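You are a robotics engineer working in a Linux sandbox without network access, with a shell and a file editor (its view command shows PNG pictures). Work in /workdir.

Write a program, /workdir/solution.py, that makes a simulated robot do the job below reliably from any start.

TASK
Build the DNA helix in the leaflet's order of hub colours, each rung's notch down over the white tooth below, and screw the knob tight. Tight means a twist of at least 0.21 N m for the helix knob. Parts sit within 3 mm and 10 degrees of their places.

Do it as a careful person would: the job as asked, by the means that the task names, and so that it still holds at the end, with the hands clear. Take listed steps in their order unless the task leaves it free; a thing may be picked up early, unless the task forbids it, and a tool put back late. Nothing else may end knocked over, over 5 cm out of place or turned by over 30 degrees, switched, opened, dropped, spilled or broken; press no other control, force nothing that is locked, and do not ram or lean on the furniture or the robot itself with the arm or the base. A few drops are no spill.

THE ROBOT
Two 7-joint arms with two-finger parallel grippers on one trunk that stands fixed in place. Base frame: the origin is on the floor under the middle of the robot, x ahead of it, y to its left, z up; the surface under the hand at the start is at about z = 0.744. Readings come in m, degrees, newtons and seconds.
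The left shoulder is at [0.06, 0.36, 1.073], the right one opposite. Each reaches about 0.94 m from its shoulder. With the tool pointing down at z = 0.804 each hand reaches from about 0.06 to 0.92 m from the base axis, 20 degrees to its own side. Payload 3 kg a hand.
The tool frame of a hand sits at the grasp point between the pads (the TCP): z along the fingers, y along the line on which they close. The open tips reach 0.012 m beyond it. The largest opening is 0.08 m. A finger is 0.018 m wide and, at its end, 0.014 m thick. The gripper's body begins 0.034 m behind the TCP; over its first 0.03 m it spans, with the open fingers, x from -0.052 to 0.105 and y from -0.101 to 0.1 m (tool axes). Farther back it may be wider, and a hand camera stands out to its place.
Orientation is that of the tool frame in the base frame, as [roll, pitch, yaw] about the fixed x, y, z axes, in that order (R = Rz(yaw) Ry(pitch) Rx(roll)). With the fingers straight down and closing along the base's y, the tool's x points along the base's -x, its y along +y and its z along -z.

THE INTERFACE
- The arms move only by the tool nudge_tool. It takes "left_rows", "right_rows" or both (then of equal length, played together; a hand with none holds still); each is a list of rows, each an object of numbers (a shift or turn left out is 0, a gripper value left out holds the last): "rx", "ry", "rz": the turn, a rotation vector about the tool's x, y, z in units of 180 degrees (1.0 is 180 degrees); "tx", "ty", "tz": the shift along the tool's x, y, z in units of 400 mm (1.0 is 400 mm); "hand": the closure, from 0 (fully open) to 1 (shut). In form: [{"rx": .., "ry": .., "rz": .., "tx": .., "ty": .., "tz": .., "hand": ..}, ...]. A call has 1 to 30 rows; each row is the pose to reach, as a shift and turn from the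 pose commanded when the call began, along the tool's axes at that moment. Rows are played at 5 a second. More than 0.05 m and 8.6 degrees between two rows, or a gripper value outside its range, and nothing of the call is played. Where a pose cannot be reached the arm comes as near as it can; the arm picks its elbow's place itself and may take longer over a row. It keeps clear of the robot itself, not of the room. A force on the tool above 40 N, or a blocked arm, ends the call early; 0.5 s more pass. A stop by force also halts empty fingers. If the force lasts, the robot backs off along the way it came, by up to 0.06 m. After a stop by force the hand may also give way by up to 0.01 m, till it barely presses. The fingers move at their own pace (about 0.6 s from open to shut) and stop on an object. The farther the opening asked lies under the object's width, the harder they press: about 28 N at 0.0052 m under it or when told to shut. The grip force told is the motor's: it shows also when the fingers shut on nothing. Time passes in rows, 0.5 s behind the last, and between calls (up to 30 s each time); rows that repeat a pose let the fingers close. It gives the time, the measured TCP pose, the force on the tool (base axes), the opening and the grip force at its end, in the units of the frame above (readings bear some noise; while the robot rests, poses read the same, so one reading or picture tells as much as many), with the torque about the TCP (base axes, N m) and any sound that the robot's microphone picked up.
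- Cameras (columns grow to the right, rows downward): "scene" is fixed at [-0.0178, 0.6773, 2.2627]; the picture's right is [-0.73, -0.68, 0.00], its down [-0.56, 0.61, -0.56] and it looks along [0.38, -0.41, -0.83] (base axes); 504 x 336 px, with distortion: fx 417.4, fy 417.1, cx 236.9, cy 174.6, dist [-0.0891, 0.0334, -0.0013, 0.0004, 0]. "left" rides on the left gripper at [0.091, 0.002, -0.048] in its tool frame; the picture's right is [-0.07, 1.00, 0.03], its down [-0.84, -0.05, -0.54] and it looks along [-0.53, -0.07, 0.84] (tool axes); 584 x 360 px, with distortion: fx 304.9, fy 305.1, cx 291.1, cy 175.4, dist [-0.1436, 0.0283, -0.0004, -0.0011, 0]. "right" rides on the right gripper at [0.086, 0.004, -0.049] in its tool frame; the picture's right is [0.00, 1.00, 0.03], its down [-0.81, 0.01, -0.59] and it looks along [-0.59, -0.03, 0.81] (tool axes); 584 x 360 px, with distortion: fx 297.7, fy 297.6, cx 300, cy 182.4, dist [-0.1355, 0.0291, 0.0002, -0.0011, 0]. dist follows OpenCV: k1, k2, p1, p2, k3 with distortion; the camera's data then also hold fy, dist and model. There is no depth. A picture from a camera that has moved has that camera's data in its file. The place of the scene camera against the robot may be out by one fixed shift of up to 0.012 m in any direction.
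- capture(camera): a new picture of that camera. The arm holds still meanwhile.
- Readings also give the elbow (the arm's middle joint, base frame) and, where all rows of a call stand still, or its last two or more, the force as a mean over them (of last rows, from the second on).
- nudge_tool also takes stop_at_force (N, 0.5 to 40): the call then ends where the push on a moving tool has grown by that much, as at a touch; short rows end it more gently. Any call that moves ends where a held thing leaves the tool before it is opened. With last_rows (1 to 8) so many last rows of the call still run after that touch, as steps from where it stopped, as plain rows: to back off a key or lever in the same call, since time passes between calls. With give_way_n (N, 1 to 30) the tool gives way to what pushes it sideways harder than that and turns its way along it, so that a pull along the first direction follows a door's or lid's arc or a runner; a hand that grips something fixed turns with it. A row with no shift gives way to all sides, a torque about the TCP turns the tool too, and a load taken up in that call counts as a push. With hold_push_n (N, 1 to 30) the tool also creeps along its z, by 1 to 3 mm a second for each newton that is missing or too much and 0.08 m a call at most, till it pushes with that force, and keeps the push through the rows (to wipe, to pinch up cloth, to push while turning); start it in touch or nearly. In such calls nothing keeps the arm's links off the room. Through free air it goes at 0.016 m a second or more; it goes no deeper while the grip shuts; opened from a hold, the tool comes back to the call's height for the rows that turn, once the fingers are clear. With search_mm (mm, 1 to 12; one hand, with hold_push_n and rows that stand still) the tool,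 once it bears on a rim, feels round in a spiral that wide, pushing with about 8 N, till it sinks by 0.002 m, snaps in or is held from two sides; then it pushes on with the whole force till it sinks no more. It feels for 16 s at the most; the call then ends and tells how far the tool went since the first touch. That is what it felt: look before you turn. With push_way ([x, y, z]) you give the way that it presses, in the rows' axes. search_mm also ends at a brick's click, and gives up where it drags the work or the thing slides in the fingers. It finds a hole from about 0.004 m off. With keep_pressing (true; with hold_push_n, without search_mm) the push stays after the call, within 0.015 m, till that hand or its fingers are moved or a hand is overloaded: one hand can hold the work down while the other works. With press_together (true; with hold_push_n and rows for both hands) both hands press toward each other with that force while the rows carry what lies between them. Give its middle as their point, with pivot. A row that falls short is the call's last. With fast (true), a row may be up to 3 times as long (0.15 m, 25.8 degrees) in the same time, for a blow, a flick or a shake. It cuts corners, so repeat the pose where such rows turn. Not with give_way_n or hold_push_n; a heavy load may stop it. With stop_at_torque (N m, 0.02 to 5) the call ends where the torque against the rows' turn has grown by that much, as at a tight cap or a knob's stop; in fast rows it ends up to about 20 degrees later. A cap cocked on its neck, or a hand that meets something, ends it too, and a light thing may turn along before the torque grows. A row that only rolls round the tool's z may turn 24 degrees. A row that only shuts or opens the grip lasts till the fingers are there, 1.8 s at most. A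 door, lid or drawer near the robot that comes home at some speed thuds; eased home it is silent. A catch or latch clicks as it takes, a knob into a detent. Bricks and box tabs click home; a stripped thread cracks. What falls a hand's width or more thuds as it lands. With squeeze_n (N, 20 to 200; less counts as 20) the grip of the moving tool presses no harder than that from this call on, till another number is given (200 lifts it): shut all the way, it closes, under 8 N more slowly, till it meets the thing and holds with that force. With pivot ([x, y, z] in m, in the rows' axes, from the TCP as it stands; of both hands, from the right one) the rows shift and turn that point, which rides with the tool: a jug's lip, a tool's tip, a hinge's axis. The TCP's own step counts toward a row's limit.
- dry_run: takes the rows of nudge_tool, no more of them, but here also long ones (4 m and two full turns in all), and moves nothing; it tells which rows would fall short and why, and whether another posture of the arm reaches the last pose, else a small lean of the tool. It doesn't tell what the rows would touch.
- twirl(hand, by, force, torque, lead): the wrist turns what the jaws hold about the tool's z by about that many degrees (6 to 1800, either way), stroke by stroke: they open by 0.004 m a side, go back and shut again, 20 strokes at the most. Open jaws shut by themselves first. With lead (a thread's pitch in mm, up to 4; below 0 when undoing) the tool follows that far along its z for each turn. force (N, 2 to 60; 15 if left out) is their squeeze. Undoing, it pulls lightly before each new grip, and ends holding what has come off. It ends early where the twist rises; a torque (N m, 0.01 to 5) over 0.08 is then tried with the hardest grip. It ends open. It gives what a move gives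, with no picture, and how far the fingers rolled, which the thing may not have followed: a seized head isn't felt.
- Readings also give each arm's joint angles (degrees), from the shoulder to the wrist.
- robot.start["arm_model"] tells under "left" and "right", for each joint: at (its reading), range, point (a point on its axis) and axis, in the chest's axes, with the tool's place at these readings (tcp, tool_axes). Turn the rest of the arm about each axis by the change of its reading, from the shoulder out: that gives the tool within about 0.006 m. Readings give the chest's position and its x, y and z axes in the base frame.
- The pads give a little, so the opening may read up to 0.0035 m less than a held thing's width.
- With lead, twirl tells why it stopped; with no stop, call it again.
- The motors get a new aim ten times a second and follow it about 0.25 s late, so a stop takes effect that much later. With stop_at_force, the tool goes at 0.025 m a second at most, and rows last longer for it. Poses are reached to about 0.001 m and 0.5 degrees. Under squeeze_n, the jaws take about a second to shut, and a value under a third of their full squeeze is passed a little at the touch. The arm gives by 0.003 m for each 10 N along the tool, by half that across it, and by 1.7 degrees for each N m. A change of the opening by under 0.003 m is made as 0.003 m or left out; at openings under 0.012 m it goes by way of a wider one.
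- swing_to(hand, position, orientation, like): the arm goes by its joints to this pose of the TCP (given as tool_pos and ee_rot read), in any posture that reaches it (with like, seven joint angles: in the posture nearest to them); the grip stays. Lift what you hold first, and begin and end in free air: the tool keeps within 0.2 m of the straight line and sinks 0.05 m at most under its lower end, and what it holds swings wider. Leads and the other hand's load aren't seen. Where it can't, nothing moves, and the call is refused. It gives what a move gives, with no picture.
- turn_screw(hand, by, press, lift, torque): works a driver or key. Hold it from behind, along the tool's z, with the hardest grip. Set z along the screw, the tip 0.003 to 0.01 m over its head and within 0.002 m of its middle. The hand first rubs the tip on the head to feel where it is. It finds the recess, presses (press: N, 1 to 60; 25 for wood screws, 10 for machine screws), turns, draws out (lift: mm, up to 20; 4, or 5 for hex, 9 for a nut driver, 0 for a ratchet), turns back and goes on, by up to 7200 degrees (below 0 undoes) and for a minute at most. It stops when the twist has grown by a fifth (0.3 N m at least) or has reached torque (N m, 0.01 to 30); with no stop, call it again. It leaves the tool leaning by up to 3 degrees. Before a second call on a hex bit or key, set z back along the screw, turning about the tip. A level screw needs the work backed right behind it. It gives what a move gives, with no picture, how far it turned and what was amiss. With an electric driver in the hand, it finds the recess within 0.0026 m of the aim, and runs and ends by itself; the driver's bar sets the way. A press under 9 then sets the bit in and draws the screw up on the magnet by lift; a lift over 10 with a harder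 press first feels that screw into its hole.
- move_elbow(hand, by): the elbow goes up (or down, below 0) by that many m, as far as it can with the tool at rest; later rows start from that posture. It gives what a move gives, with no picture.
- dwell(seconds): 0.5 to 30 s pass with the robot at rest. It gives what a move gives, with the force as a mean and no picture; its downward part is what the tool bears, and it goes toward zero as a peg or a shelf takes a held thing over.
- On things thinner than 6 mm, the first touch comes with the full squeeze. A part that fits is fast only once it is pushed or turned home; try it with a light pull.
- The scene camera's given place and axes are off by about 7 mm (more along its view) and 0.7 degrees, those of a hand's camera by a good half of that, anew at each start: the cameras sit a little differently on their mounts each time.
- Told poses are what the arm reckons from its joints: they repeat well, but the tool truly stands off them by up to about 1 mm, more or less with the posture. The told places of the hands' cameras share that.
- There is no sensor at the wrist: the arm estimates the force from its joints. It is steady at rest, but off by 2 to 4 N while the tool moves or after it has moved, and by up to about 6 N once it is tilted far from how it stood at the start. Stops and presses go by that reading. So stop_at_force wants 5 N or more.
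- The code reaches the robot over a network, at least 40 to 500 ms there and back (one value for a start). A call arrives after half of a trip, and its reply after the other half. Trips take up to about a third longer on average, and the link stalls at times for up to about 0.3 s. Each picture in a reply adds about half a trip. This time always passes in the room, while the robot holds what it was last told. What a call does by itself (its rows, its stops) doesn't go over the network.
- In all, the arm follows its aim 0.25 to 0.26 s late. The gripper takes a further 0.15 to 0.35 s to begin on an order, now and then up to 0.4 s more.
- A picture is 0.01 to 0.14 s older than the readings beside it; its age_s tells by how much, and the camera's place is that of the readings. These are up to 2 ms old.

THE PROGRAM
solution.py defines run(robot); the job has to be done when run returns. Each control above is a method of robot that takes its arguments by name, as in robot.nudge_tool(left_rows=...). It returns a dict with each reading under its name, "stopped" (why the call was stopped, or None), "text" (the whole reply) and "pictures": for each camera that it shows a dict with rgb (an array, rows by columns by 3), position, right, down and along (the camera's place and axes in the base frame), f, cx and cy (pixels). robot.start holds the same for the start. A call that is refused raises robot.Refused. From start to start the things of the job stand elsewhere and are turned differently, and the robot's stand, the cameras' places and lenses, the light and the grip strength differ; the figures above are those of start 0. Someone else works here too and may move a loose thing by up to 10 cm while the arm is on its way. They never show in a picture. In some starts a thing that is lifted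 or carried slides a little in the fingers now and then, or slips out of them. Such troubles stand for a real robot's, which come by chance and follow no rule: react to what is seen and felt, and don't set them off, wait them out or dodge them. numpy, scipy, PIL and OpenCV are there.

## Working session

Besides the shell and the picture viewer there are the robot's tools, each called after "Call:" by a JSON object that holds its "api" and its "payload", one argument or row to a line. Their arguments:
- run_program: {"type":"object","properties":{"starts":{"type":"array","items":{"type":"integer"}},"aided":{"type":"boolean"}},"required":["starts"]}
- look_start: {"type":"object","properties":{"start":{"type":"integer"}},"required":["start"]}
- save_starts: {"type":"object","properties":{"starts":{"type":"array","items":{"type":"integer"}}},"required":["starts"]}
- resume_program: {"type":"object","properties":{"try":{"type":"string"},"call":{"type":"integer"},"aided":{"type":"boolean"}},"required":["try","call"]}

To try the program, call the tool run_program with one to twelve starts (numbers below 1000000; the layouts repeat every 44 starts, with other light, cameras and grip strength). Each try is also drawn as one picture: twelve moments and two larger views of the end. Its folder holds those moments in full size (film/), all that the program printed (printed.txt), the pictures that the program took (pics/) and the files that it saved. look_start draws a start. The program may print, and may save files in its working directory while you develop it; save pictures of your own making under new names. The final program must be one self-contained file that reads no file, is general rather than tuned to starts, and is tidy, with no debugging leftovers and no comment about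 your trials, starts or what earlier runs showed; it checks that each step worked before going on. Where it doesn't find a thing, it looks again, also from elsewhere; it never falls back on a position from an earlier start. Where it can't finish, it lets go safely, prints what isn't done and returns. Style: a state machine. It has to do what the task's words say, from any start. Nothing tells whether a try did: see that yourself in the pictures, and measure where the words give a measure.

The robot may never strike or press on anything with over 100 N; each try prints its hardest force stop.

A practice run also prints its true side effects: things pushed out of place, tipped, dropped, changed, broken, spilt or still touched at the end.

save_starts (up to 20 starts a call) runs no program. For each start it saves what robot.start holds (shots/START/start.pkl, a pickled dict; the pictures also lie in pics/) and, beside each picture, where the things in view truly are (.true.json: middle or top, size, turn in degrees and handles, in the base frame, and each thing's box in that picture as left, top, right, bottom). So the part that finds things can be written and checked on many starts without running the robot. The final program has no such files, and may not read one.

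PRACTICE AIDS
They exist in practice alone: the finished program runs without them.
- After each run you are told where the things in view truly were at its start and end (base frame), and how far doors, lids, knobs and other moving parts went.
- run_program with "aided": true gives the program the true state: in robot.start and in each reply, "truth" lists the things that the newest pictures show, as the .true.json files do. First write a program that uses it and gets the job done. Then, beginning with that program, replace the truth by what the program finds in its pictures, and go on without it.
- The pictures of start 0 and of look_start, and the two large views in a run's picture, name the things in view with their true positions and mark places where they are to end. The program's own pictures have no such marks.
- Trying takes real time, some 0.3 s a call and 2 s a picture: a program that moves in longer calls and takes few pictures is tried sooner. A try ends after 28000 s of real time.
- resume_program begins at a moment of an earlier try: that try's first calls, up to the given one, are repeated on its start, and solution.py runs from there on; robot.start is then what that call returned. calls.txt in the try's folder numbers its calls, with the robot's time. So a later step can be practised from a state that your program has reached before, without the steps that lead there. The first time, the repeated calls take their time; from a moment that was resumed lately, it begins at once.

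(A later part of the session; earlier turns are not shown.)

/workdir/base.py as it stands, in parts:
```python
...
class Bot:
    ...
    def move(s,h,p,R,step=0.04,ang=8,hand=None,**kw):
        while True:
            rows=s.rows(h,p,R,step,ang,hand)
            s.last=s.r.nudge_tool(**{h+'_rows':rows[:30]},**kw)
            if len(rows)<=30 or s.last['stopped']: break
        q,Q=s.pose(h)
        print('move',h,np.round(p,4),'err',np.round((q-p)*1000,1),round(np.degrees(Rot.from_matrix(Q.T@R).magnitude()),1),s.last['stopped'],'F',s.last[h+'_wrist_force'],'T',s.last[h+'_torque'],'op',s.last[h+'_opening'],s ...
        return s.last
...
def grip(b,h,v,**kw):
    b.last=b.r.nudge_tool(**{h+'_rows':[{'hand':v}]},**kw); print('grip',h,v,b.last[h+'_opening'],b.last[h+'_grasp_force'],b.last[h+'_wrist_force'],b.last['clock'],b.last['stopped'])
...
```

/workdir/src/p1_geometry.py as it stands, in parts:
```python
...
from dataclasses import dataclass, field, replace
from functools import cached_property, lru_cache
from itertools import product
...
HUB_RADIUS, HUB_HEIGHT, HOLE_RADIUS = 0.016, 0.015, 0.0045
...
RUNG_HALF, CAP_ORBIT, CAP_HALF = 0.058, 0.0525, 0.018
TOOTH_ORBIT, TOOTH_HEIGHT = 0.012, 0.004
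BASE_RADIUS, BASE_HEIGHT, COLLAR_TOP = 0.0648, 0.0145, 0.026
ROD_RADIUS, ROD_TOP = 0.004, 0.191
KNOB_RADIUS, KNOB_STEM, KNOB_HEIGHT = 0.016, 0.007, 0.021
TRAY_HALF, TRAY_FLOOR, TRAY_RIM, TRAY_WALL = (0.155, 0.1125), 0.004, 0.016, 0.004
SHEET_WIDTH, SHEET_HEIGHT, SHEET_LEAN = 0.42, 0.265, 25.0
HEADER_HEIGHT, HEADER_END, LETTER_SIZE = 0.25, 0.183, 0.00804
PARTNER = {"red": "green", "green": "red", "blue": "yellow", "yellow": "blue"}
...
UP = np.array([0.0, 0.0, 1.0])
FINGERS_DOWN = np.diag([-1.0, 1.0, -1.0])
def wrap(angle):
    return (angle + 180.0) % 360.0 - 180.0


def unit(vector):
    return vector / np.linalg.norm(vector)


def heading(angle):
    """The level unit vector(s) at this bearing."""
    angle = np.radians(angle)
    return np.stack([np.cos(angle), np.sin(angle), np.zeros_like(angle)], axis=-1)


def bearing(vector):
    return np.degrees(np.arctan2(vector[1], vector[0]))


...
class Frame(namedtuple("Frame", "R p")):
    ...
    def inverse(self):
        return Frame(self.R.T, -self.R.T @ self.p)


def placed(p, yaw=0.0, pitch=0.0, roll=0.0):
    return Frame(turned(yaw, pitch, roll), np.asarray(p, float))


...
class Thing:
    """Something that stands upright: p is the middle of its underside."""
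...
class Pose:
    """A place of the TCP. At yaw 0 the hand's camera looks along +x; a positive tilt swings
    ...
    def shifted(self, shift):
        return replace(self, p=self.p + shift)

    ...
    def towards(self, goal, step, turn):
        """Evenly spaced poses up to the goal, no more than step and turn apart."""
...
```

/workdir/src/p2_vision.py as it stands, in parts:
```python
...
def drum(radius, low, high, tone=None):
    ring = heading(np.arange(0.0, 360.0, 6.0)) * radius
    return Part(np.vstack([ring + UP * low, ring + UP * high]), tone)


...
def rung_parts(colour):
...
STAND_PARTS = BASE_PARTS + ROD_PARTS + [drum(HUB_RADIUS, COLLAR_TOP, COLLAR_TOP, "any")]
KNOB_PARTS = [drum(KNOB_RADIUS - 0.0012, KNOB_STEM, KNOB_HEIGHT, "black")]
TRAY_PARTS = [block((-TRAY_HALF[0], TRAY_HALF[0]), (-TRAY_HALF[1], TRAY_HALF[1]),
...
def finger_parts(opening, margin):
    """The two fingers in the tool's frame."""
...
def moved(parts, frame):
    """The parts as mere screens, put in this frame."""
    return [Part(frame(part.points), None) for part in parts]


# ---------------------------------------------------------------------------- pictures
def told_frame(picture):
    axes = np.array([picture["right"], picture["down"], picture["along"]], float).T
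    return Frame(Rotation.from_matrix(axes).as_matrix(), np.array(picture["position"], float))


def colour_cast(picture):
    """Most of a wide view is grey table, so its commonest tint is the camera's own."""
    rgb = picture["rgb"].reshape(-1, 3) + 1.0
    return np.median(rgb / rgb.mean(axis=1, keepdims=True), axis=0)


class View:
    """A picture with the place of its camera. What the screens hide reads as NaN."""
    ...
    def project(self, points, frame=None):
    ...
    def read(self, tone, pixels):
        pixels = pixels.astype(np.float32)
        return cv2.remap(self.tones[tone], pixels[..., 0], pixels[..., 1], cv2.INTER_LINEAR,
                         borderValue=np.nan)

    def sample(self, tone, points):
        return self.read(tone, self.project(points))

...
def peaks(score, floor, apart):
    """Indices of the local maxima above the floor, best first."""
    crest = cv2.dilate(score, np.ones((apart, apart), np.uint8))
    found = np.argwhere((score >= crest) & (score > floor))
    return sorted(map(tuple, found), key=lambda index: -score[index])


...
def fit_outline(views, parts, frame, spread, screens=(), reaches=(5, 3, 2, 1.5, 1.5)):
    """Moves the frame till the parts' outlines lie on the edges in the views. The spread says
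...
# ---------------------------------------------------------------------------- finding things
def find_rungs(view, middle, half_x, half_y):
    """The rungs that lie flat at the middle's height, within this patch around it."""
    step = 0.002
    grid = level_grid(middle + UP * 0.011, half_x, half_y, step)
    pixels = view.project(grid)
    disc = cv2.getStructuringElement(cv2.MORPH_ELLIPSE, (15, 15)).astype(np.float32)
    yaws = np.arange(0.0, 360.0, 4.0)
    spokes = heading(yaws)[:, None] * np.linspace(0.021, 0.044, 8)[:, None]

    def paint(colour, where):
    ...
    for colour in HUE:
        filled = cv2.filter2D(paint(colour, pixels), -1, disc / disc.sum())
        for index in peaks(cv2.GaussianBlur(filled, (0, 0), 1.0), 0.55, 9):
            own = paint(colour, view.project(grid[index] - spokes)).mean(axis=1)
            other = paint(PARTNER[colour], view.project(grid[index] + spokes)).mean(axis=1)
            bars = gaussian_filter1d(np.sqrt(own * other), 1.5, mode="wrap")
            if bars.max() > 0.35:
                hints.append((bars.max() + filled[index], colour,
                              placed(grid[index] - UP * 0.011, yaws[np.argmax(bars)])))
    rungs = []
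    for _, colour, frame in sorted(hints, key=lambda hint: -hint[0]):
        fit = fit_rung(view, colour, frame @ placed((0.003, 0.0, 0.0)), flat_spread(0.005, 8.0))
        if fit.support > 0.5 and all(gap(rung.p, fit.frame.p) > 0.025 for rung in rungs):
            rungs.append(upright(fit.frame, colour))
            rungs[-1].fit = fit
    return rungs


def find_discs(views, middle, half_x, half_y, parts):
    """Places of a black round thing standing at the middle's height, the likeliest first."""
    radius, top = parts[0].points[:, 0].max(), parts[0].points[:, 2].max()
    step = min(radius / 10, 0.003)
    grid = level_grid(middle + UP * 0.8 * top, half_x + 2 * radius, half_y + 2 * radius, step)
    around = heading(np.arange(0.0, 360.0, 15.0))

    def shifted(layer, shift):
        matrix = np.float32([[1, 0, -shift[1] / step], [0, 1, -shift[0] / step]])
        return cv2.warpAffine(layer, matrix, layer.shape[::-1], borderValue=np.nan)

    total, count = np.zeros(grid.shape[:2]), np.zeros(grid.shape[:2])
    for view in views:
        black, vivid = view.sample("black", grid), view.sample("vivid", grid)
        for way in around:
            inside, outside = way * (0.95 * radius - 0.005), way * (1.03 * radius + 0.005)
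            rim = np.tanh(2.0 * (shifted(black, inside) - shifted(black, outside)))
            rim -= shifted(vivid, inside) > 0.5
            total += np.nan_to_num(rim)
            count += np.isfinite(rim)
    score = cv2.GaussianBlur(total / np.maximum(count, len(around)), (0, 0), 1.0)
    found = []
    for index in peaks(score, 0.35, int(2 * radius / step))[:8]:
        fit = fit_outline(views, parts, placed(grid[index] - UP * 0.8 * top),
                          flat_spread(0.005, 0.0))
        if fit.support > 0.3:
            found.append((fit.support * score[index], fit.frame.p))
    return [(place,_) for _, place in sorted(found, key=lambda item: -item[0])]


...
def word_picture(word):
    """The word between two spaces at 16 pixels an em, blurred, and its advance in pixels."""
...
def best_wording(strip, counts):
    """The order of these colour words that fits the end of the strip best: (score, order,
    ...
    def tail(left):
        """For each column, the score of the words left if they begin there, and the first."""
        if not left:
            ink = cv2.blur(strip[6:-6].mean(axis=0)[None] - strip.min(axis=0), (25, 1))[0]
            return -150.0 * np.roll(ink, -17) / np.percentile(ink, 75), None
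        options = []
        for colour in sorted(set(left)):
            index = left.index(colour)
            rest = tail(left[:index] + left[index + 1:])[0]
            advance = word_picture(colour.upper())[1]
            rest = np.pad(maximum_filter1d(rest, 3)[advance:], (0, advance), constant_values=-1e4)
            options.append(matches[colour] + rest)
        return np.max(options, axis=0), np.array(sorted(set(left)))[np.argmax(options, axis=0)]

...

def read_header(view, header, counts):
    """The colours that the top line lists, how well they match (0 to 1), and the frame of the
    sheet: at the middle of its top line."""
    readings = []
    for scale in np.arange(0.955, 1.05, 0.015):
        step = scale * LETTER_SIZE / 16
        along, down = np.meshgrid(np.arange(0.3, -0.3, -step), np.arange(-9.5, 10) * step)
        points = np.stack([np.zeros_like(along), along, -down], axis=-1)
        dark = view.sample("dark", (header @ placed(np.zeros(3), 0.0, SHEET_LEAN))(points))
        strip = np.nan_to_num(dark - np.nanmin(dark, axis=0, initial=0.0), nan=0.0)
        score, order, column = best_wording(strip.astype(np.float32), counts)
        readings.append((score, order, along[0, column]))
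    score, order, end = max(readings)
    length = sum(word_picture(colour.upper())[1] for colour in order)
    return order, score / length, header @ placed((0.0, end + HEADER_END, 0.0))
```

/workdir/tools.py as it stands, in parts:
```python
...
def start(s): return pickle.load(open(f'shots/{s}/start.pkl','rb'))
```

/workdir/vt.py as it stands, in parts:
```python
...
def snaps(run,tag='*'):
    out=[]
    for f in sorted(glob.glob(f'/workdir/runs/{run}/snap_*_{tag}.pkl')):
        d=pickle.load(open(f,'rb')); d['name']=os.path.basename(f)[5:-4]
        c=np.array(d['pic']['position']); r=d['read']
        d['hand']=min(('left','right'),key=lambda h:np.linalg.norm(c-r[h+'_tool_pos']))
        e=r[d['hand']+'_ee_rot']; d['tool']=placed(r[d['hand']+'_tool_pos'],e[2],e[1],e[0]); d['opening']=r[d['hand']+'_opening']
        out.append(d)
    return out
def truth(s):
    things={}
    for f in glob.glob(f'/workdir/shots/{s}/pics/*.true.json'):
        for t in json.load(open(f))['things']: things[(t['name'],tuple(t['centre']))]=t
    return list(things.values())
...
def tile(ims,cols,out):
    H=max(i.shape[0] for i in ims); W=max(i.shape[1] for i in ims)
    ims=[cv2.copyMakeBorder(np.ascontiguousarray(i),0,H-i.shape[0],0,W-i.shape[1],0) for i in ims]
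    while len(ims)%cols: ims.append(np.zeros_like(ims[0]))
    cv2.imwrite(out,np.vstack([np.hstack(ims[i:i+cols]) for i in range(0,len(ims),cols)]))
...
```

View /workdir/tmp/m1.png

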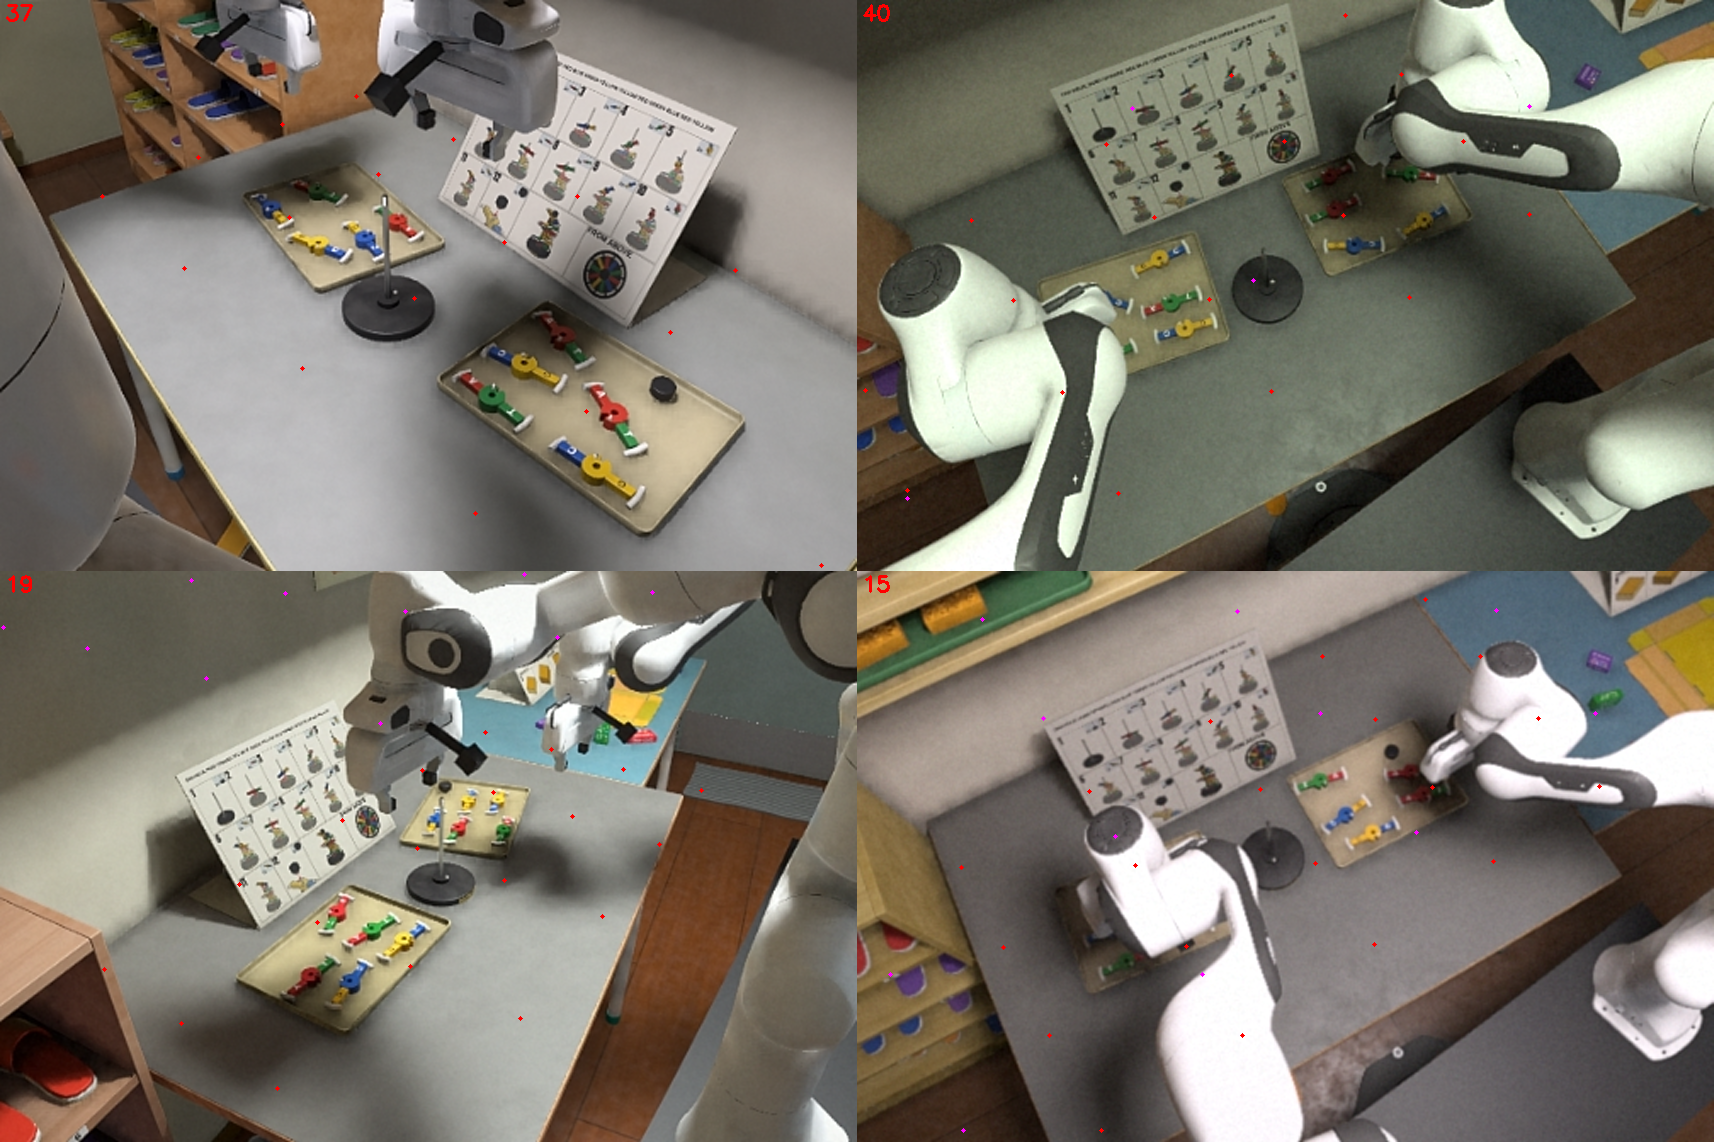

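```bash
cd /workdir && python - <<'EOF'
s=open('/workdir/src/p1_geometry.py').read()
s=s.replace("SHEET_WIDTH, SHEET_HEIGHT, SHEET_LEAN = 0.42, 0.265, 25.0\nHEADER_HEIGHT, HEADER_END, LETTER_SIZE = 0.25, 0.183, 0.00804","SHEET_WIDTH, SHEET_LEAN = 0.42, 28.0\nHEADER_HEIGHT, HEADER_END, LETTER_SIZE = 0.2545, 0.18, 0.00784")
s=s.replace("from functools import","from enum import Enum, auto\nfrom functools import")
open('/workdir/src/p1_geometry.py','w').write(s)
s=open('/workdir/src/p2_vision.py').read()
s=s.replace("KNOB_PARTS = [drum(KNOB_RADIUS - 0.0012, KNOB_STEM, KNOB_HEIGHT, \"black\")]","KNOB_PARTS = [drum(KNOB_RADIUS - 0.0014, KNOB_STEM, KNOB_HEIGHT - 0.001, \"black\")]")
s=s.replace("return [(place,_) for _, place in","return [place for _, place in")
s=s.replace("peaks(score, 0.35, int(2 * radius / step))[:8]","peaks(score, 0.22, int(2 * radius / step))[:20]")
s=s.replace('''def find_rungs(view, middle, half_x, half_y):
    """The rungs that lie flat at the middle's height, within this patch around it."""''','''def find_rungs(view, middle, half_x, half_y, ground):
    """The rungs that lie flat within this patch; ground(p) is the floor's point under p."""''')
s=s.replace("placed(grid[index] - UP * 0.011, yaws[np.argmax(bars)])","placed(ground(grid[index]), yaws[np.argmax(bars)])")
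s=s.replace("            rungs[-1].fit = fit\n","")
a=s.index('def read_header(')
s=s[:a]+'''def read_header(view, header, counts):
    """The colours that the top line lists, and the frame at the sheet's middle on that line.
    None if the words match badly or are partly hidden."""
    readings = []
    for scale in np.arange(0.955, 1.05, 0.015):
        step = scale * LETTER_SIZE / 16
        along, down = np.meshgrid(np.arange(0.3, -0.3, -step), np.arange(-9.5, 10) * step)
        points = np.stack([np.zeros_like(along), along, -down], axis=-1)
        dark = view.sample("dark", (header @ placed(np.zeros(3), 0.0, SHEET_LEAN))(points))
        score, order, end = best_wording(np.nan_to_num(dark - dark.min(axis=0)), counts)
        length = sum(word_picture(colour.upper())[1] for colour in order)
        whole = np.isfinite(dark[:, max(end - length, 0):end + 40]).all()
        readings.append((score / length, order, along[0, end], whole))
    match, order, end, whole = max(readings)
    if match < 0.6 or not whole:
        return None
    return order, header @ placed((0.0, end + HEADER_END, 0.0))
'''
s=s.replace("/ np.percentile(ink, 75), None","/ max(np.percentile(ink, 75), 0.05), None")
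open('/workdir/src/p2_vision.py','w').write(s)
EOF
cat > src/p3_motion.py <<'EOF'


# ---------------------------------------------------------------------------- the room
class Trouble(Exception):
    """A step did not work."""


def cloud(xs, ys, zs, pad):
    return [(*point, pad) for point in product(xs, ys, zs)]


@lru_cache
def hand_cloud(opening):
    """Points of the hand in the tool's frame, each with the room that it wants around it.
    Only the first TIP_POINTS may come near the floor."""
    def fingers(xs, depths, zs, pad):
        return cloud(xs, np.outer((-1, 1), opening / 2 + np.array(depths)).ravel(), zs, pad)

    return np.array(
        fingers(np.linspace(-0.009, 0.009, 5), np.linspace(0, 0.014, 4), (0.012, 0.006, 0), 0.001)
        + fingers((-0.009, 0, 0.009), (0, 0.009, 0.018), (-0.008, -0.016), 0.002)
        + fingers((-0.01, 0.01), (0, 0.013, 0.026), (-0.028,), 0.004)
        + cloud((-0.022, 0, 0.022), np.linspace(-0.09, 0.09, 11), (-0.044, -0.07, -0.1), 0.012)
        + cloud((-0.046,), (-0.01, 0.01), (-0.05, -0.075), 0.008)
        + cloud((0.079,), (-0.016, -0.005, 0.005, 0.016), (-0.034,), 0.004)
        + cloud((0.092,), (-0.016, -0.005, 0.005, 0.016), (-0.047,), 0.004)
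        + cloud((0.105,), (-0.016, -0.005, 0.005, 0.016), (-0.06,), 0.004)
        + [(0.075, 0, -0.07, 0.018), (0.05, 0, -0.09, 0.018),
           (0, 0, -0.14, 0.06), (0, 0, -0.21, 0.075)])


TIP_POINTS = 120
RUNG_CLOUD = np.array(cloud(np.linspace(-0.05, 0.05, 7), (-0.011, 0.011), (0.008,), 0.008))
KNOB_CLOUD = np.array([(0.0, 0.0, 0.012, 0.016)])
Solid = namedtuple("Solid", "frame half rounding")


def post(foot, radius, height):
    return Solid(placed(foot), (radius, radius, height), radius)


def rung_solids(rung):
    frame = rung.frame
    return [post(rung.p, HUB_RADIUS, HUB_HEIGHT + TOOTH_HEIGHT),
            Solid(frame, (RUNG_HALF, 0.006, 0.012), 0.0),
            *(Solid(frame @ placed((side * CAP_ORBIT, 0.0, 0.0)), (0.005, CAP_HALF, 0.015), 0.003)
              for side in (-1, 1))]


def tray_solids(tray):
    long, wide = TRAY_HALF
    walls = [((side * (long - TRAY_WALL / 2), 0.0, 0.0), (TRAY_WALL / 2, wide, TRAY_RIM))
             for side in (-1, 1)]
    walls += [((0.0, side * (wide - TRAY_WALL / 2), 0.0), (long, TRAY_WALL / 2, TRAY_RIM))
              for side in (-1, 1)]
    return [Solid(tray.frame @ placed(middle), half, 0.0) for middle, half in walls]


class Obstacles:
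    """Boxes with rounded upright edges, over a floor."""

    def __init__(self, solids, floor):
        self.floor = floor
        self.axes = np.array([solid.frame.R for solid in solids])
        self.middles = np.array([solid.frame.p for solid in solids])
        self.halves = np.array([solid.half for solid in solids])
        self.roundings = np.array([solid.rounding for solid in solids])

    def distance(self, points):
        """From each point to the nearest box."""
        middle = points.mean(axis=0)
        spans = np.linalg.norm(self.halves, axis=1) + np.linalg.norm(points - middle, axis=1).max()
        near = np.linalg.norm(self.middles - middle, axis=1) < spans + 0.1
        rounding = self.roundings[near, None]
        out = np.abs((points - self.middles[near, None]) @ self.axes[near]) - self.halves[near, None]
        x, y, z = out[..., 0] + rounding, out[..., 1] + rounding, out[..., 2]
        level = np.hypot(np.maximum(x, 0), np.maximum(y, 0)) - rounding
        return np.hypot(np.maximum(level, 0), np.maximum(z, 0)).min(axis=0, initial=0.1)

    def clearance(self, pose, opening, load=None):
        """The room that the hand and its load (a cloud in the tool's frame) have to spare."""
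        hand = hand_cloud(round(opening, 3))
        spots = hand if load is None else np.vstack([hand, load])
        points = pose.frame(spots[:, :3])
        over_floor = (points[:, 2] - self.floor - spots[:, 3])[TIP_POINTS:len(hand)]
        return min(np.min(self.distance(points) - spots[:, 3]), over_floor.min())


@dataclass
class Room:
    """What is known of the table and the things on it."""
    table: float = 0.744
    stand: Thing = None
    sheet: Frame = None
    knob: Thing = None
    trays: list = field(default_factory=list)
    rungs: list = field(default_factory=list)
    stack: list = field(default_factory=list)

    def ground(self, p):
        """The point of the table or of a tray's floor under p."""
        inside = any(np.all(np.abs(tray.frame.inverse()(p)[:2]) < TRAY_HALF) for tray in self.trays)
        return np.array([p[0], p[1], self.table + TRAY_FLOOR * inside])

    def seat(self, level):
        """The point on the rod's axis where the rung of this level rests."""
        return self.stand.p + UP * (COLLAR_TOP + HUB_HEIGHT * level)

    def behind_sheet(self, p):
        if self.sheet is None:
            return False
        x, y, _ = self.sheet.inverse()(p)
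        return x > -HEADER_HEIGHT * np.tan(np.radians(SHEET_LEAN)) and abs(y) < 0.3 or x > 0

    def obstacles(self, without=None):
        if self.stand is None:
            everything = Solid(placed((0.8, 0.0, self.table)), (0.4, 1.0, 0.28), 0.0)
            return Obstacles([everything], self.table)
        # Until the leaflet is found, all the room behind the stand counts as taken.
        sheet = self.sheet or placed(self.stand.p + (0.2, 0.0, HEADER_HEIGHT))
        width = SHEET_WIDTH / 2 + 0.015 if self.sheet else 0.6
        slope = sheet @ placed(np.zeros(3), 0.0, SHEET_LEAN) @ placed((0.094, 0.0, -0.175))
        solids = [Solid(slope, (0.1, width, 0.2), 0.0),
                  Solid(sheet @ placed((0.33, 0.0, 0.0)), (0.3, 1.5, 1.5), 0.0),
                  post(self.stand.p, BASE_RADIUS + 0.002, 0.017),
                  post(self.stand.p, HUB_RADIUS, COLLAR_TOP + TOOTH_HEIGHT),
                  post(self.stand.p, 0.012, ROD_TOP + 0.003)]
        if self.stack:
            solids.append(post(self.stand.p, RUNG_HALF + 0.003,
                               self.seat(len(self.stack))[2] - self.table))
        if self.knob not in (None, without):
            solids.append(post(self.knob.p, KNOB_RADIUS + 0.001, KNOB_HEIGHT))
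        solids += [solid for rung in self.rungs if rung is not without
                   for solid in rung_solids(rung)]
        solids += [solid for tray in self.trays for solid in tray_solids(tray)]
        return Obstacles(solids, self.table + 0.002)


# ---------------------------------------------------------------------------- grips
@dataclass(frozen=True, eq=False)
class Grip:
    """A way to hold a thing: the TCP's pose in the thing's frame, how wide the fingers come
    down, what the opening reads once they hold, and how much it is disliked."""
    local: Pose
    opening: float
    width: float
    cost: float = 0.0

    def on(self, thing):
        return Pose(thing.frame(self.local.p), thing.yaw + self.local.yaw, self.local.tilt)

    def load(self, thing):
        """The held thing's cloud in the tool's frame."""
        spots = RUNG_CLOUD if thing.colour else KNOB_CLOUD
        return np.column_stack([self.local.frame.inverse()(spots[:, :3]), spots[:, 3]])


def pinch(spot, yaw, tilt, tips=0.0013):
    """The pose that has the fingers' lowest corners this high and their ends around the spot."""
    sine, cosine = np.sin(np.radians(tilt)), np.cos(np.radians(tilt))
    height = tips + 0.012 * cosine + 0.009 * abs(sine)
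    return Pose(spot - heading(yaw) * 0.0095 * sine + UP * height, yaw, tilt)


# The rod passes the hand only if it holds a bar and leans well away from the hub.
THREADING_GRIPS = [Grip(pinch(-0.0312 * heading(yaw), yaw, 27.0), 0.026, 0.0114)
                   for yaw in (0.0, 180.0)]
SCREWING_GRIPS = [Grip(pinch(np.zeros(3), yaw, 0.0, 0.0065), 0.05, 0.031)
                  for yaw in np.arange(0.0, 360.0, 20.0)]
TILTS = (0.0, 12.0, 20.0, 27.0, -15.0, -27.0)


@lru_cache
def carrying_grips(is_rung):
    """Grips that will do to bring a thing to a better place."""
    if not is_rung:
        return [Grip(pinch(np.zeros(3), yaw, tilt, 0.0055), opening, 0.031, abs(tilt) / 30 + cost)
                for yaw in np.arange(0.0, 360.0, 15.0) for tilt in TILTS + (35.0,)
                for opening, cost in ((0.05, 0.0), (0.041, 0.5))]
    grips = []
    for side, yaw, tilt in product((-1, 1), (0.0, 180.0), TILTS):
        lean = abs(tilt) / 60
        grips += [Grip(pinch(np.array([side * 0.0312, 0, 0]), yaw, tilt), opening, 0.0114, cost + lean)
                  for opening, cost in ((0.028, 0.0), (0.02, 0.4))]
        grips += [Grip(pinch(np.zeros(3), yaw + side * skew, tilt), 0.042, 0.031, 1.5 + lean)
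                  for skew in (12.0, 28.0)]
        for end in (-1, 1):
            spot = np.array([side * (CAP_ORBIT - 0.001), end * 0.019, 0])
            grips.append(Grip(pinch(spot, yaw + 90.0, tilt), 0.022, 0.007, 3.0 + lean))
    return grips


# ---------------------------------------------------------------------------- the arms
Hold = namedtuple("Hold", "thing grip")
OPEN = 0.08


class Arm:
    """One arm with its hand and camera. The readings are shared with the other arm."""

    def __init__(self, robot, readings, side):
        self.robot, self.readings, self.side = robot, readings, side
        self.sign = 1 if side == "left" else -1
        self.shoulder = np.array([0.06, 0.36 * self.sign, readings["chest position"][2]])
        self.aim = Pose(np.zeros(3), 0.0)
        self.resume()
        self.opening = OPEN
        self.hold = None
        picture = robot.capture(camera=side)["pictures"][side]
        self.mount = self.tool().inverse() @ told_frame(picture)
        self.cast = colour_cast(picture)
        self.fix = placed(np.zeros(3))

    def reading(self, name):
        return np.array(self.readings[f"{self.side}_{name}"], float)

    def call(self, control, **arguments):
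        """Runs a control, keeps its readings, and tells why it stopped, if it did."""
        try:
            reply = getattr(self.robot, control)(**arguments)
        except self.robot.Refused as refusal:
            raise Trouble(f"the {self.side} arm refused {control}: {refusal}") from refusal
        self.readings.update(reply)
        return reply["stopped"]

    def tool(self):
        return placed(self.reading("tool_pos"), *self.reading("ee_rot")[::-1])

    def resume(self):
        """Takes the measured pose as the commanded one."""
        tool = self.tool()
        yaw, pitch, roll = Rotation.from_matrix(tool.R @ FINGERS_DOWN).as_euler("ZYX", degrees=True)
        self.aim = Pose(tool.p, self.aim.yaw + wrap(yaw - self.aim.yaw), -pitch, roll)

    def miss(self, pose):
        """How far the tool is off this pose, a degree counting as 1.5 mm."""
        error = pose.frame.inverse() @ self.tool()
        return max(np.linalg.norm(error.p),
                   0.0015 * np.degrees(Rotation.from_matrix(error.R).magnitude()))

    # ---- reach
    def wrist(self, pose):
        along = pose.frame.R[:, 2]
        flange = pose.p - 0.207 * along
        inward = self.shoulder - flange
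        return flange + 0.088 * unit(inward - along * (inward @ along))

    def twist(self, pose):
        """How far the last joint is from the middle of its travel."""
        return pose.yaw - bearing(pose.p - self.shoulder) + 45.0 * self.sign

    def spare_reach(self, pose):
        stretch = np.linalg.norm(self.wrist(pose) - self.shoulder)
        return min(0.717 - stretch, stretch - 0.25)

    def reaches(self, pose, spare=0.0):
        return abs(self.twist(pose)) < 135.0 and self.spare_reach(pose) >= spare

    def unwound(self, pose):
        """The same pose with its yaw counted so that the last joint can follow."""
        twist = self.twist(pose)
        return replace(pose, yaw=pose.yaw + wrap(twist) - twist)

    def bulk(self, pose):
        """Middles and radii of balls that cover the hand and the forearm."""
        balls = np.array([(0, -0.06, -0.07, 0.055), (0, 0, -0.07, 0.06), (0, 0.06, -0.07, 0.055),
                          (0, -0.035, -0.01, 0.035), (0, 0.035, -0.01, 0.035),
                          (0.085, 0, -0.055, 0.035), (0, 0, -0.14, 0.06), (0, 0, -0.22, 0.07)])
        wrist = self.wrist(pose)
        way = unit(wrist - self.shoulder)
        stretch = min(np.linalg.norm(wrist - self.shoulder), 0.719)
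        along = (stretch ** 2 + 0.327 ** 2 - 0.393 ** 2) / (2 * stretch)
        rise = np.sqrt(max(0.327 ** 2 - along ** 2, 0.0))
        elbow = self.shoulder + way * along + unit(UP - way * way[2]) * rise
        return (np.vstack([pose.frame(balls[:, :3]), np.linspace(wrist, elbow, 5)]),
                np.append(balls[:, 3], np.full(5, 0.08)))

    def apart(self, pose, other, other_pose=None):
        """The gap between this arm at that pose and the other arm."""
        mine, my_radii = self.bulk(pose)
        theirs, their_radii = other.bulk(other_pose or other.aim)
        return np.min(np.linalg.norm(mine[:, None] - theirs, axis=2) - my_radii[:, None] - their_radii)

    # ---- moving
    def play(self, poses, closure=None, **options):
        """Plays poses as rows, and tells why the robot stopped, if it did."""
        for first in range(0, len(poses), 30):
            rows = []
            for pose in poses[first:first + 30]:
                step = self.aim.frame.inverse() @ pose.frame
                turn = Rotation.from_matrix(step.R).as_rotvec() / np.pi
                rows.append(dict(zip(("tx", "ty", "tz", "rx", "ry", "rz"),
                                     map(float, (*step.p / 0.4, *turn)))))
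                if closure is not None:
                    rows[-1]["hand"] = closure
            stopped = self.call("nudge_tool", **{f"{self.side}_rows": rows}, **options)
            self.aim = poses[first + len(rows) - 1]
            if stopped:
                self.resume()
                return stopped
        return None

    def move(self, *goals, step=0.04, within=0.004):
        """Goes through free air by way of these poses, and makes sure that it arrives."""
        for _ in range(3):
            poses = [self.aim]
            for goal in goals:
                poses += poses[-1].towards(goal, step, 7.5)
            stopped = self.play(poses[1:] + poses[-1:])
            if stopped:
                raise Trouble(f"the {self.side} arm was stopped: {stopped}")
            if self.miss(goals[-1]) > within:
                self.play([self.aim] * 2)
            if self.miss(goals[-1]) <= within:
                return
            self.resume()
            goals = goals[-1:]
        if self.miss(goals[-1]) > within + 0.002:
            raise Trouble(f"the {self.side} arm does not get to {goals[-1].p.round(3)}")

    def feel_to(self, goal, step=0.003, force=8.0):
        """Creeps to the goal. False if something is in the way. The force reading wanders, so
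        a stop counts only if the hand gets no farther when it tries again."""
        for _ in range(6):
            before = self.aim.p
            if not self.play(self.aim.towards(goal, step, 1.5) + [goal], stop_at_force=force):
                return True
            if np.linalg.norm(self.aim.p - before) < 0.002:
                break
            step = min(step, 0.001)
        return False

    def spread(self, opening):
        """Sets the fingers to this opening; 0 grips. Returns what the opening then reads."""
        self.opening = opening
        self.play([self.aim], closure=1.0 - opening / OPEN)
        self.play([self.aim], closure=1.0 - opening / OPEN)
        return float(self.reading("opening"))

    def holds(self):
        return self.hold is not None and abs(self.reading("opening") - self.hold.grip.width) < 0.0035

    # ---- seeing
    def facing(self, target, distance, yaw, tilt):
        """The pose from which the camera has the target a little short of its picture's middle."""
        axes = Pose(np.zeros(3), yaw, tilt).frame.R
        sight = axes @ self.mount.R @ unit(np.array([0.0, -0.05, 1.0]))
        return self.unwound(Pose(target - sight * distance - axes @ self.mount.p, yaw, tilt))

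    def snap(self):
        """A picture, with the fingers' places in it."""
        self.play([self.aim])
        picture = self.robot.capture(camera=self.side)["pictures"][self.side]
        return picture, moved(finger_parts(float(self.reading("opening")), 0.006), self.tool())

    def develop(self, shot, screens=()):
        picture, fingers = shot
        return View(picture, told_frame(picture) @ self.fix, self.cast, [*fingers, *screens])

    def view(self, screens=()):
        return self.develop(self.snap(), screens)
EOF
cat > tmp/t12.py <<'EOF'
exec(open('/workdir/vt.py').read())
class FakeArm(Arm):
    def __init__(s,side): s.side=side; s.sign=1 if side=='left' else -1; s.shoulder=np.array([.06,.36*s.sign,1.073])
def room_of(s):
    T=truth(s); r=Room(); st=[t for t in T if t['name']=='helix stand'][0]; r.table=st['foot_top_z'][0]
    th=lambda t,c='':Thing(np.array([*t['centre'][:2],t['foot_top_z'][0]]),t['yaw'] or 0,c)
    r.stand=th(st); r.rungs=[th(t,'red') for t in T if t['name']=='helix rung']; r.trays=[th(t) for t in T if 'tray' in t['name']]
    k=[t for t in T if t['name']=='helix knob']; r.knob=th(k[0]) if k else None
    lf=[t for t in T if t['name']=='helix leaflet']
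    r.sheet=placed([*lf[0]['centre'][:2],r.table],lf[0]['yaw']+90)@placed((0.041,0,HEADER_HEIGHT)) if lf else placed(r.stand.p+(.33,0,HEADER_HEIGHT))
    return r
arms=[FakeArm('left'),FakeArm('right')]
if __name__=='__main__':
  stat=Counter(); t0=time.time()
  for s in list(range(46))+[88,89,132,1000,1001]:
    r=room_of(s); ob=r.obstacles(); notes=[]
    for th in r.rungs+([r.knob] if r.knob else []):
        best=None; near=(-9,)
        for g in sorted(carrying_grips(bool(th.colour)),key=lambda g:g.cost):
            for a in arms:
                p=a.unwound(g.on(th))
                if not a.reaches(p,-0.02): continue
                c=min(ob.clearance(p.shifted(UP*h),g.opening) for h in (0,0.01,0.025))
                near=max(near,(min(a.spare_reach(p)-.003,c-.0015),round(a.spare_reach(p),4),round(c,4),g.cost))
                if a.reaches(p,0.003) and c>0.0015: best=(g,a,c); break
            if best: break
        kind='none' if not best else 'knob' if not th.colour else {0.0114:'bar',0.031:'hub',0.007:'cap'}[best[0].width]
        stat[kind]+=1
        if kind in('none','hub','cap'): notes.append((kind,th.colour or 'knob',best[0].local.tilt if best else [float(x) for x in near[1:]]))
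    if notes or len(r.rungs)!=10 or len(r.trays)!=2: print(s,len(r.rungs),len(r.trays),notes)
  print(stat,time.time()-t0)
EOF
python tmp/t12.py
```

```text
1 10 2 [('cap', 'red', 12.0)]
2 10 1 [('cap', 'red', 20.0)]
3 10 2 [('cap', 'red', 12.0)]
4 10 2 [('none', 'red', [0.0219, -0.0009, 3.2])]
6 10 2 [('cap', 'red', 12.0), ('cap', 'red', 0.0)]
7 10 2 [('cap', 'red', 0.0)]
8 10 2 [('cap', 'red', 0.0)]
9 10 2 [('cap', 'red', 0.0)]
10 10 2 [('cap', 'red', 0.0), ('cap', 'red', 0.0)]
11 10 2 [('cap', 'red', 12.0)]
13 10 0 [('hub', 'red', 20.0)]
16 10 1 []
17 10 2 [('cap', 'red', 0.0)]
18 10 2 [('cap', 'red', 0.0)]
19 10 2 [('cap', 'red', 0.0), ('hub', 'red', -15.0)]
20 10 2 [('cap', 'red', 0.0)]
21 10 2 [('cap', 'red', 0.0)]
22 10 2 [('cap', 'red', 12.0)]
23 10 2 [('cap', 'red', 0.0)]
24 10 1 [('cap', 'red', 12.0)]
25 10 2 [('hub', 'red', 0.0), ('cap', 'red', 12.0), ('none', 'knob', [0.0334, -0.004, 1.6666666666666667])]
26 10 1 [('cap', 'red', 0.0)]
27 10 2 [('cap', 'red', 12.0), ('cap', 'red', 0.0)]
28 10 2 [('hub', 'red', -27.0)]
30 10 2 [('cap', 'red', 12.0), ('cap', 'red', 0.0), ('cap', 'red', 0.0)]
33 10 2 [('cap', 'red', 0.0), ('none', 'knob', [0.0617, -0.007, 1.6666666666666667])]
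34 10 2 [('cap', 'red', 0.0), ('cap', 'red', 0.0)]
35 10 1 [('cap', 'red', 12.0)]
36 10 2 [('cap', 'red', 0.0), ('hub', 'red', 12.0)]
39 10 2 [('hub', 'red', 20.0)]
40 10 2 [('cap', 'red', 0.0)]
45 10 1 [('hub', 'red', 20.0)]
89 10 2 [('cap', 'red', 12.0)]
1001 10 2 [('cap', 'red', 0.0), ('none', 'knob', [0.0629, -0.006, 1.6666666666666667])]
Counter({'bar': 468, 'knob': 48, 'cap': 34, 'hub': 7, 'none': 4}) 5.446011066436768
```

```bash
cd /workdir && python - <<'EOF'
s=open('/workdir/src/p3_motion.py').read()
a=s.index('@lru_cache\ndef carrying_grips'); b=s.index('# ---------------------------------------------------------------------------- the arms')
s=s[:a]+'''@lru_cache
def carrying_grips(is_rung):
    """Grips that will do to bring a thing to a better place, the best liked first."""
    grips = []
    if not is_rung:
        for yaw, tilt, tips, opening in product(np.arange(0.0, 360.0, 15.0), TILTS,
                                                (0.0055, 0.0142), (0.05, 0.041)):
            cost = abs(tilt) / 30 + (opening < 0.05) / 2 + (tips > 0.01) * (1 + abs(tilt) / 10)
            grips.append(Grip(pinch(np.zeros(3), yaw, tilt, tips), opening, 0.031, cost))
        return sorted(grips, key=lambda grip: grip.cost)
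    for side, yaw, tilt in product((-1, 1), (0.0, 180.0), TILTS):
        lean = abs(tilt) / 60
        grips += [Grip(pinch(side * 0.0312 * heading(0.0), yaw, tilt), opening, 0.0114, cost + lean)
                  for opening, cost in ((0.028, 0.0), (0.02, 0.4))]
        grips += [Grip(pinch(np.zeros(3), yaw + side * skew, tilt), 0.042, 0.031, 2.0 + lean)
                  for skew in (12.0, 28.0)]
        for end, (opening, cost) in product((1, -1), ((0.022, 1.0), (0.016, 1.4))):
            # A cap rises towards its anticlockwise end, which is the easier one to hold.
            spot = side * np.array([0.0512, end * 0.0195, 0.0])
            grips.append(Grip(pinch(spot, yaw + 90.0 + end * 9.0, tilt), opening, 0.007,
                              cost + lean + (end < 0) * (1.2 + 6 * lean)))
    return sorted(grips, key=lambda grip: grip.cost)


'''+s[b:]
s=s.replace("TILTS = (0.0, 12.0, 20.0, 27.0, -15.0, -27.0)","TILTS = (0.0, 8.0, 14.0, 20.0, 27.0, -15.0, -27.0)")
s=s.replace('''            *(Solid(frame @ placed((side * CAP_ORBIT, 0.0, 0.0)), (0.005, CAP_HALF, 0.015), 0.003)
              for side in (-1, 1))]''','''            *(Solid(frame @ placed((side * CAP_ORBIT, side * end * 0.008, 0.0), end * 9.0),
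                    (0.0038, 0.01, 0.015), 0.002) for side in (-1, 1) for end in (-1, 1))]''')
open('/workdir/src/p3_motion.py','w').write(s)
s=open('tmp/t12.py').read()
s=s.replace("        best=None; near=(-9,)\n","        best=None; near=(-9,)\n        if not th.colour: r.rungs=[]; ob=r.obstacles()\n")
s=s.replace("if kind in('none','hub','cap'): notes.append((kind,th.colour or 'knob',best[0].local.tilt if best","if not best or best[0].cost>1.5: notes.append((kind,th.colour or 'knob',(best[0].local.tilt,round(best[0].cost,1)) if best")
s=s.replace("if notes or len(r.rungs)!=10 or len(r.trays)!=2: print(s,len(r.rungs),len(r.trays),notes)","if notes: print(s,notes)")
open('tmp/t12.py','w').write(s)
EOF
python tmp/t12.py
cat > tmp/t13.py <<'EOF'
exec(open('/workdir/vt.py').read())
S=snaps('006_start0','rung'); T=truth(0)
t=min([t for t in T if t['name']=='helix rung'],key=lambda t:gap(t['centre'],(0.65,0.173))); tr=min([t for t in T if 'tray' in t['name']],key=lambda t:gap(t['centre'],(0.65,0.173)))
cast=colour_cast(pickle.load(open('shots/0/start.pkl','rb'))['pictures']['left'])
ims=[]
for d in (S[0],S[2]):
    v=View(d['pic'],told_frame(d['pic']),cast)
    fr=placed([*t['centre'][:2],t['foot_top_z'][0]],t['yaw'])
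    f=fit_outline([v],rung_parts('yellow'),fr,(.005,.005,.005,1,1,5),reaches=(12,8,6,4,2.5,1.5,1.5)).frame
    xs,ys=np.meshgrid(np.arange(-.07,.1,.0002),np.arange(.03,-.06,-.0002)); z=0.008 if d is S[0] else 0.012
    px=v.project(f(np.stack([xs,ys,0*xs+z],-1))).astype(np.float32)
    im=cv2.remap(np.clip(255*(v.rgb/255)**.6,0,255).astype(np.uint8),px[...,0],px[...,1],2)[...,::-1].copy(); o=im.copy()
    for k in range(0,851,25): cv2.line(o,(k,0),(k,999),(255,0,255) if k==350 else (255,255,0),1)
    for k in range(0,451,25): cv2.line(o,(0,k),(999,k),(255,0,255) if k==150 else (255,255,0),1)
    ims.append(cv2.addWeighted(im,.75,o,.25,0)); print(f.inverse()(v.frame.p))
tile(ims,2,'tmp/m1.png')
EOF
python tmp/t13.py
```

```text
1 [('none', 'red', [0.0728, 0.0, 5.75])]
2 [('none', 'red', [0.0649, -0.0024, 5.75])]
3 [('none', 'red', [0.0482, 0.0, 5.75])]
4 [('none', 'red', [0.0421, -0.001, 1.7333333333333332])]
6 [('none', 'red', [0.0401, 0.0, 1.8499999999999999]), ('none', 'red', [0.1478, 0.0015, 0.4])]
7 [('none', 'red', [0.0979, 0.0002, 1.4])]
8 [('none', 'red', [0.1915, 0.0012, 0.65])]
9 [('none', 'red', [0.1364, 0.0012, 0.7333333333333334])]
10 [('none', 'red', [0.1326, 0.0002, 1.4]), ('none', 'red', [0.0387, 0.0002, 1.4])]
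11 [('none', 'red', [0.1329, 0.0, 1.8499999999999999])]
13 [('hub', 'red', (20.0, 2.3))]
17 [('none', 'red', [0.1396, 0.0005, 0.6333333333333333])]
18 [('none', 'red', [0.0493, 0.0002, 2.45])]
19 [('none', 'red', [0.1082, 0.0002, 2.5999999999999996]), ('hub', 'red', (-15.0, 2.2))]
20 [('none', 'red', [0.0607, 0.0002, 2.5999999999999996])]
21 [('none', 'red', [0.0737, 0.0002, 1.4])]
22 [('none', 'red', [0.0027, 0.0002, 1.4])]
23 [('none', 'red', [0.2029, 0.0002, 1.4])]
24 [('none', 'red', [0.0297, 0.0, 1.8499999999999999])]
25 [('hub', 'red', (0.0, 2.0)), ('none', 'red', [0.0212, -0.0001, 3.533333333333333]), ('none', 'knob', [0.0164, -0.0035, 5.1])]
26 [('none', 'red', [0.0242, 0.0002, 1.4])]
27 [('none', 'red', [0.004, 0.0007, 2.45]), ('none', 'red', [0.207, 0.0002, 1.4])]
28 [('hub', 'red', (-27.0, 2.5))]
30 [('none', 'red', [0.0258, -0.0001, 1.5333333333333332]), ('none', 'red', [0.1398, 0.0002, 1.4]), ('none', 'red', [0.1092, 0.0012, 0.4])]
33 [('none', 'red', [0.1945, 0.0002, 2.5999999999999996]), ('none', 'knob', [0.0519, -0.0092, 5.1])]
34 [('none', 'red', [0.1865, 0.0006, 0.65]), ('none', 'red', [0.1563, 0.0002, 2.5999999999999996])]
35 [('none', 'red', [0.0701, 0.0, 5.75])]
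36 [('none', 'red', [0.228, 0.0014, 0.4]), ('hub', 'red', (14.0, 2.2))]
39 [('hub', 'red', (20.0, 2.3))]
40 [('none', 'red', [0.1836, 0.0002, 2.5999999999999996])]
45 [('hub', 'red', (20.0, 2.3))]
89 [('none', 'red', [0.0728, 0.0, 5.75])]
1001 [('none', 'red', [0.1945, 0.0002, 2.5999999999999996]), ('none', 'knob', [0.0529, -0.0084, 5.1])]
Counter({'bar': 468, 'knob': 48, 'none': 38, 'hub': 7}) 11.036741971969604
[ 0.0085 -0.0315  0.1019]
[-0.0175 -0.0642  0.1579]
```

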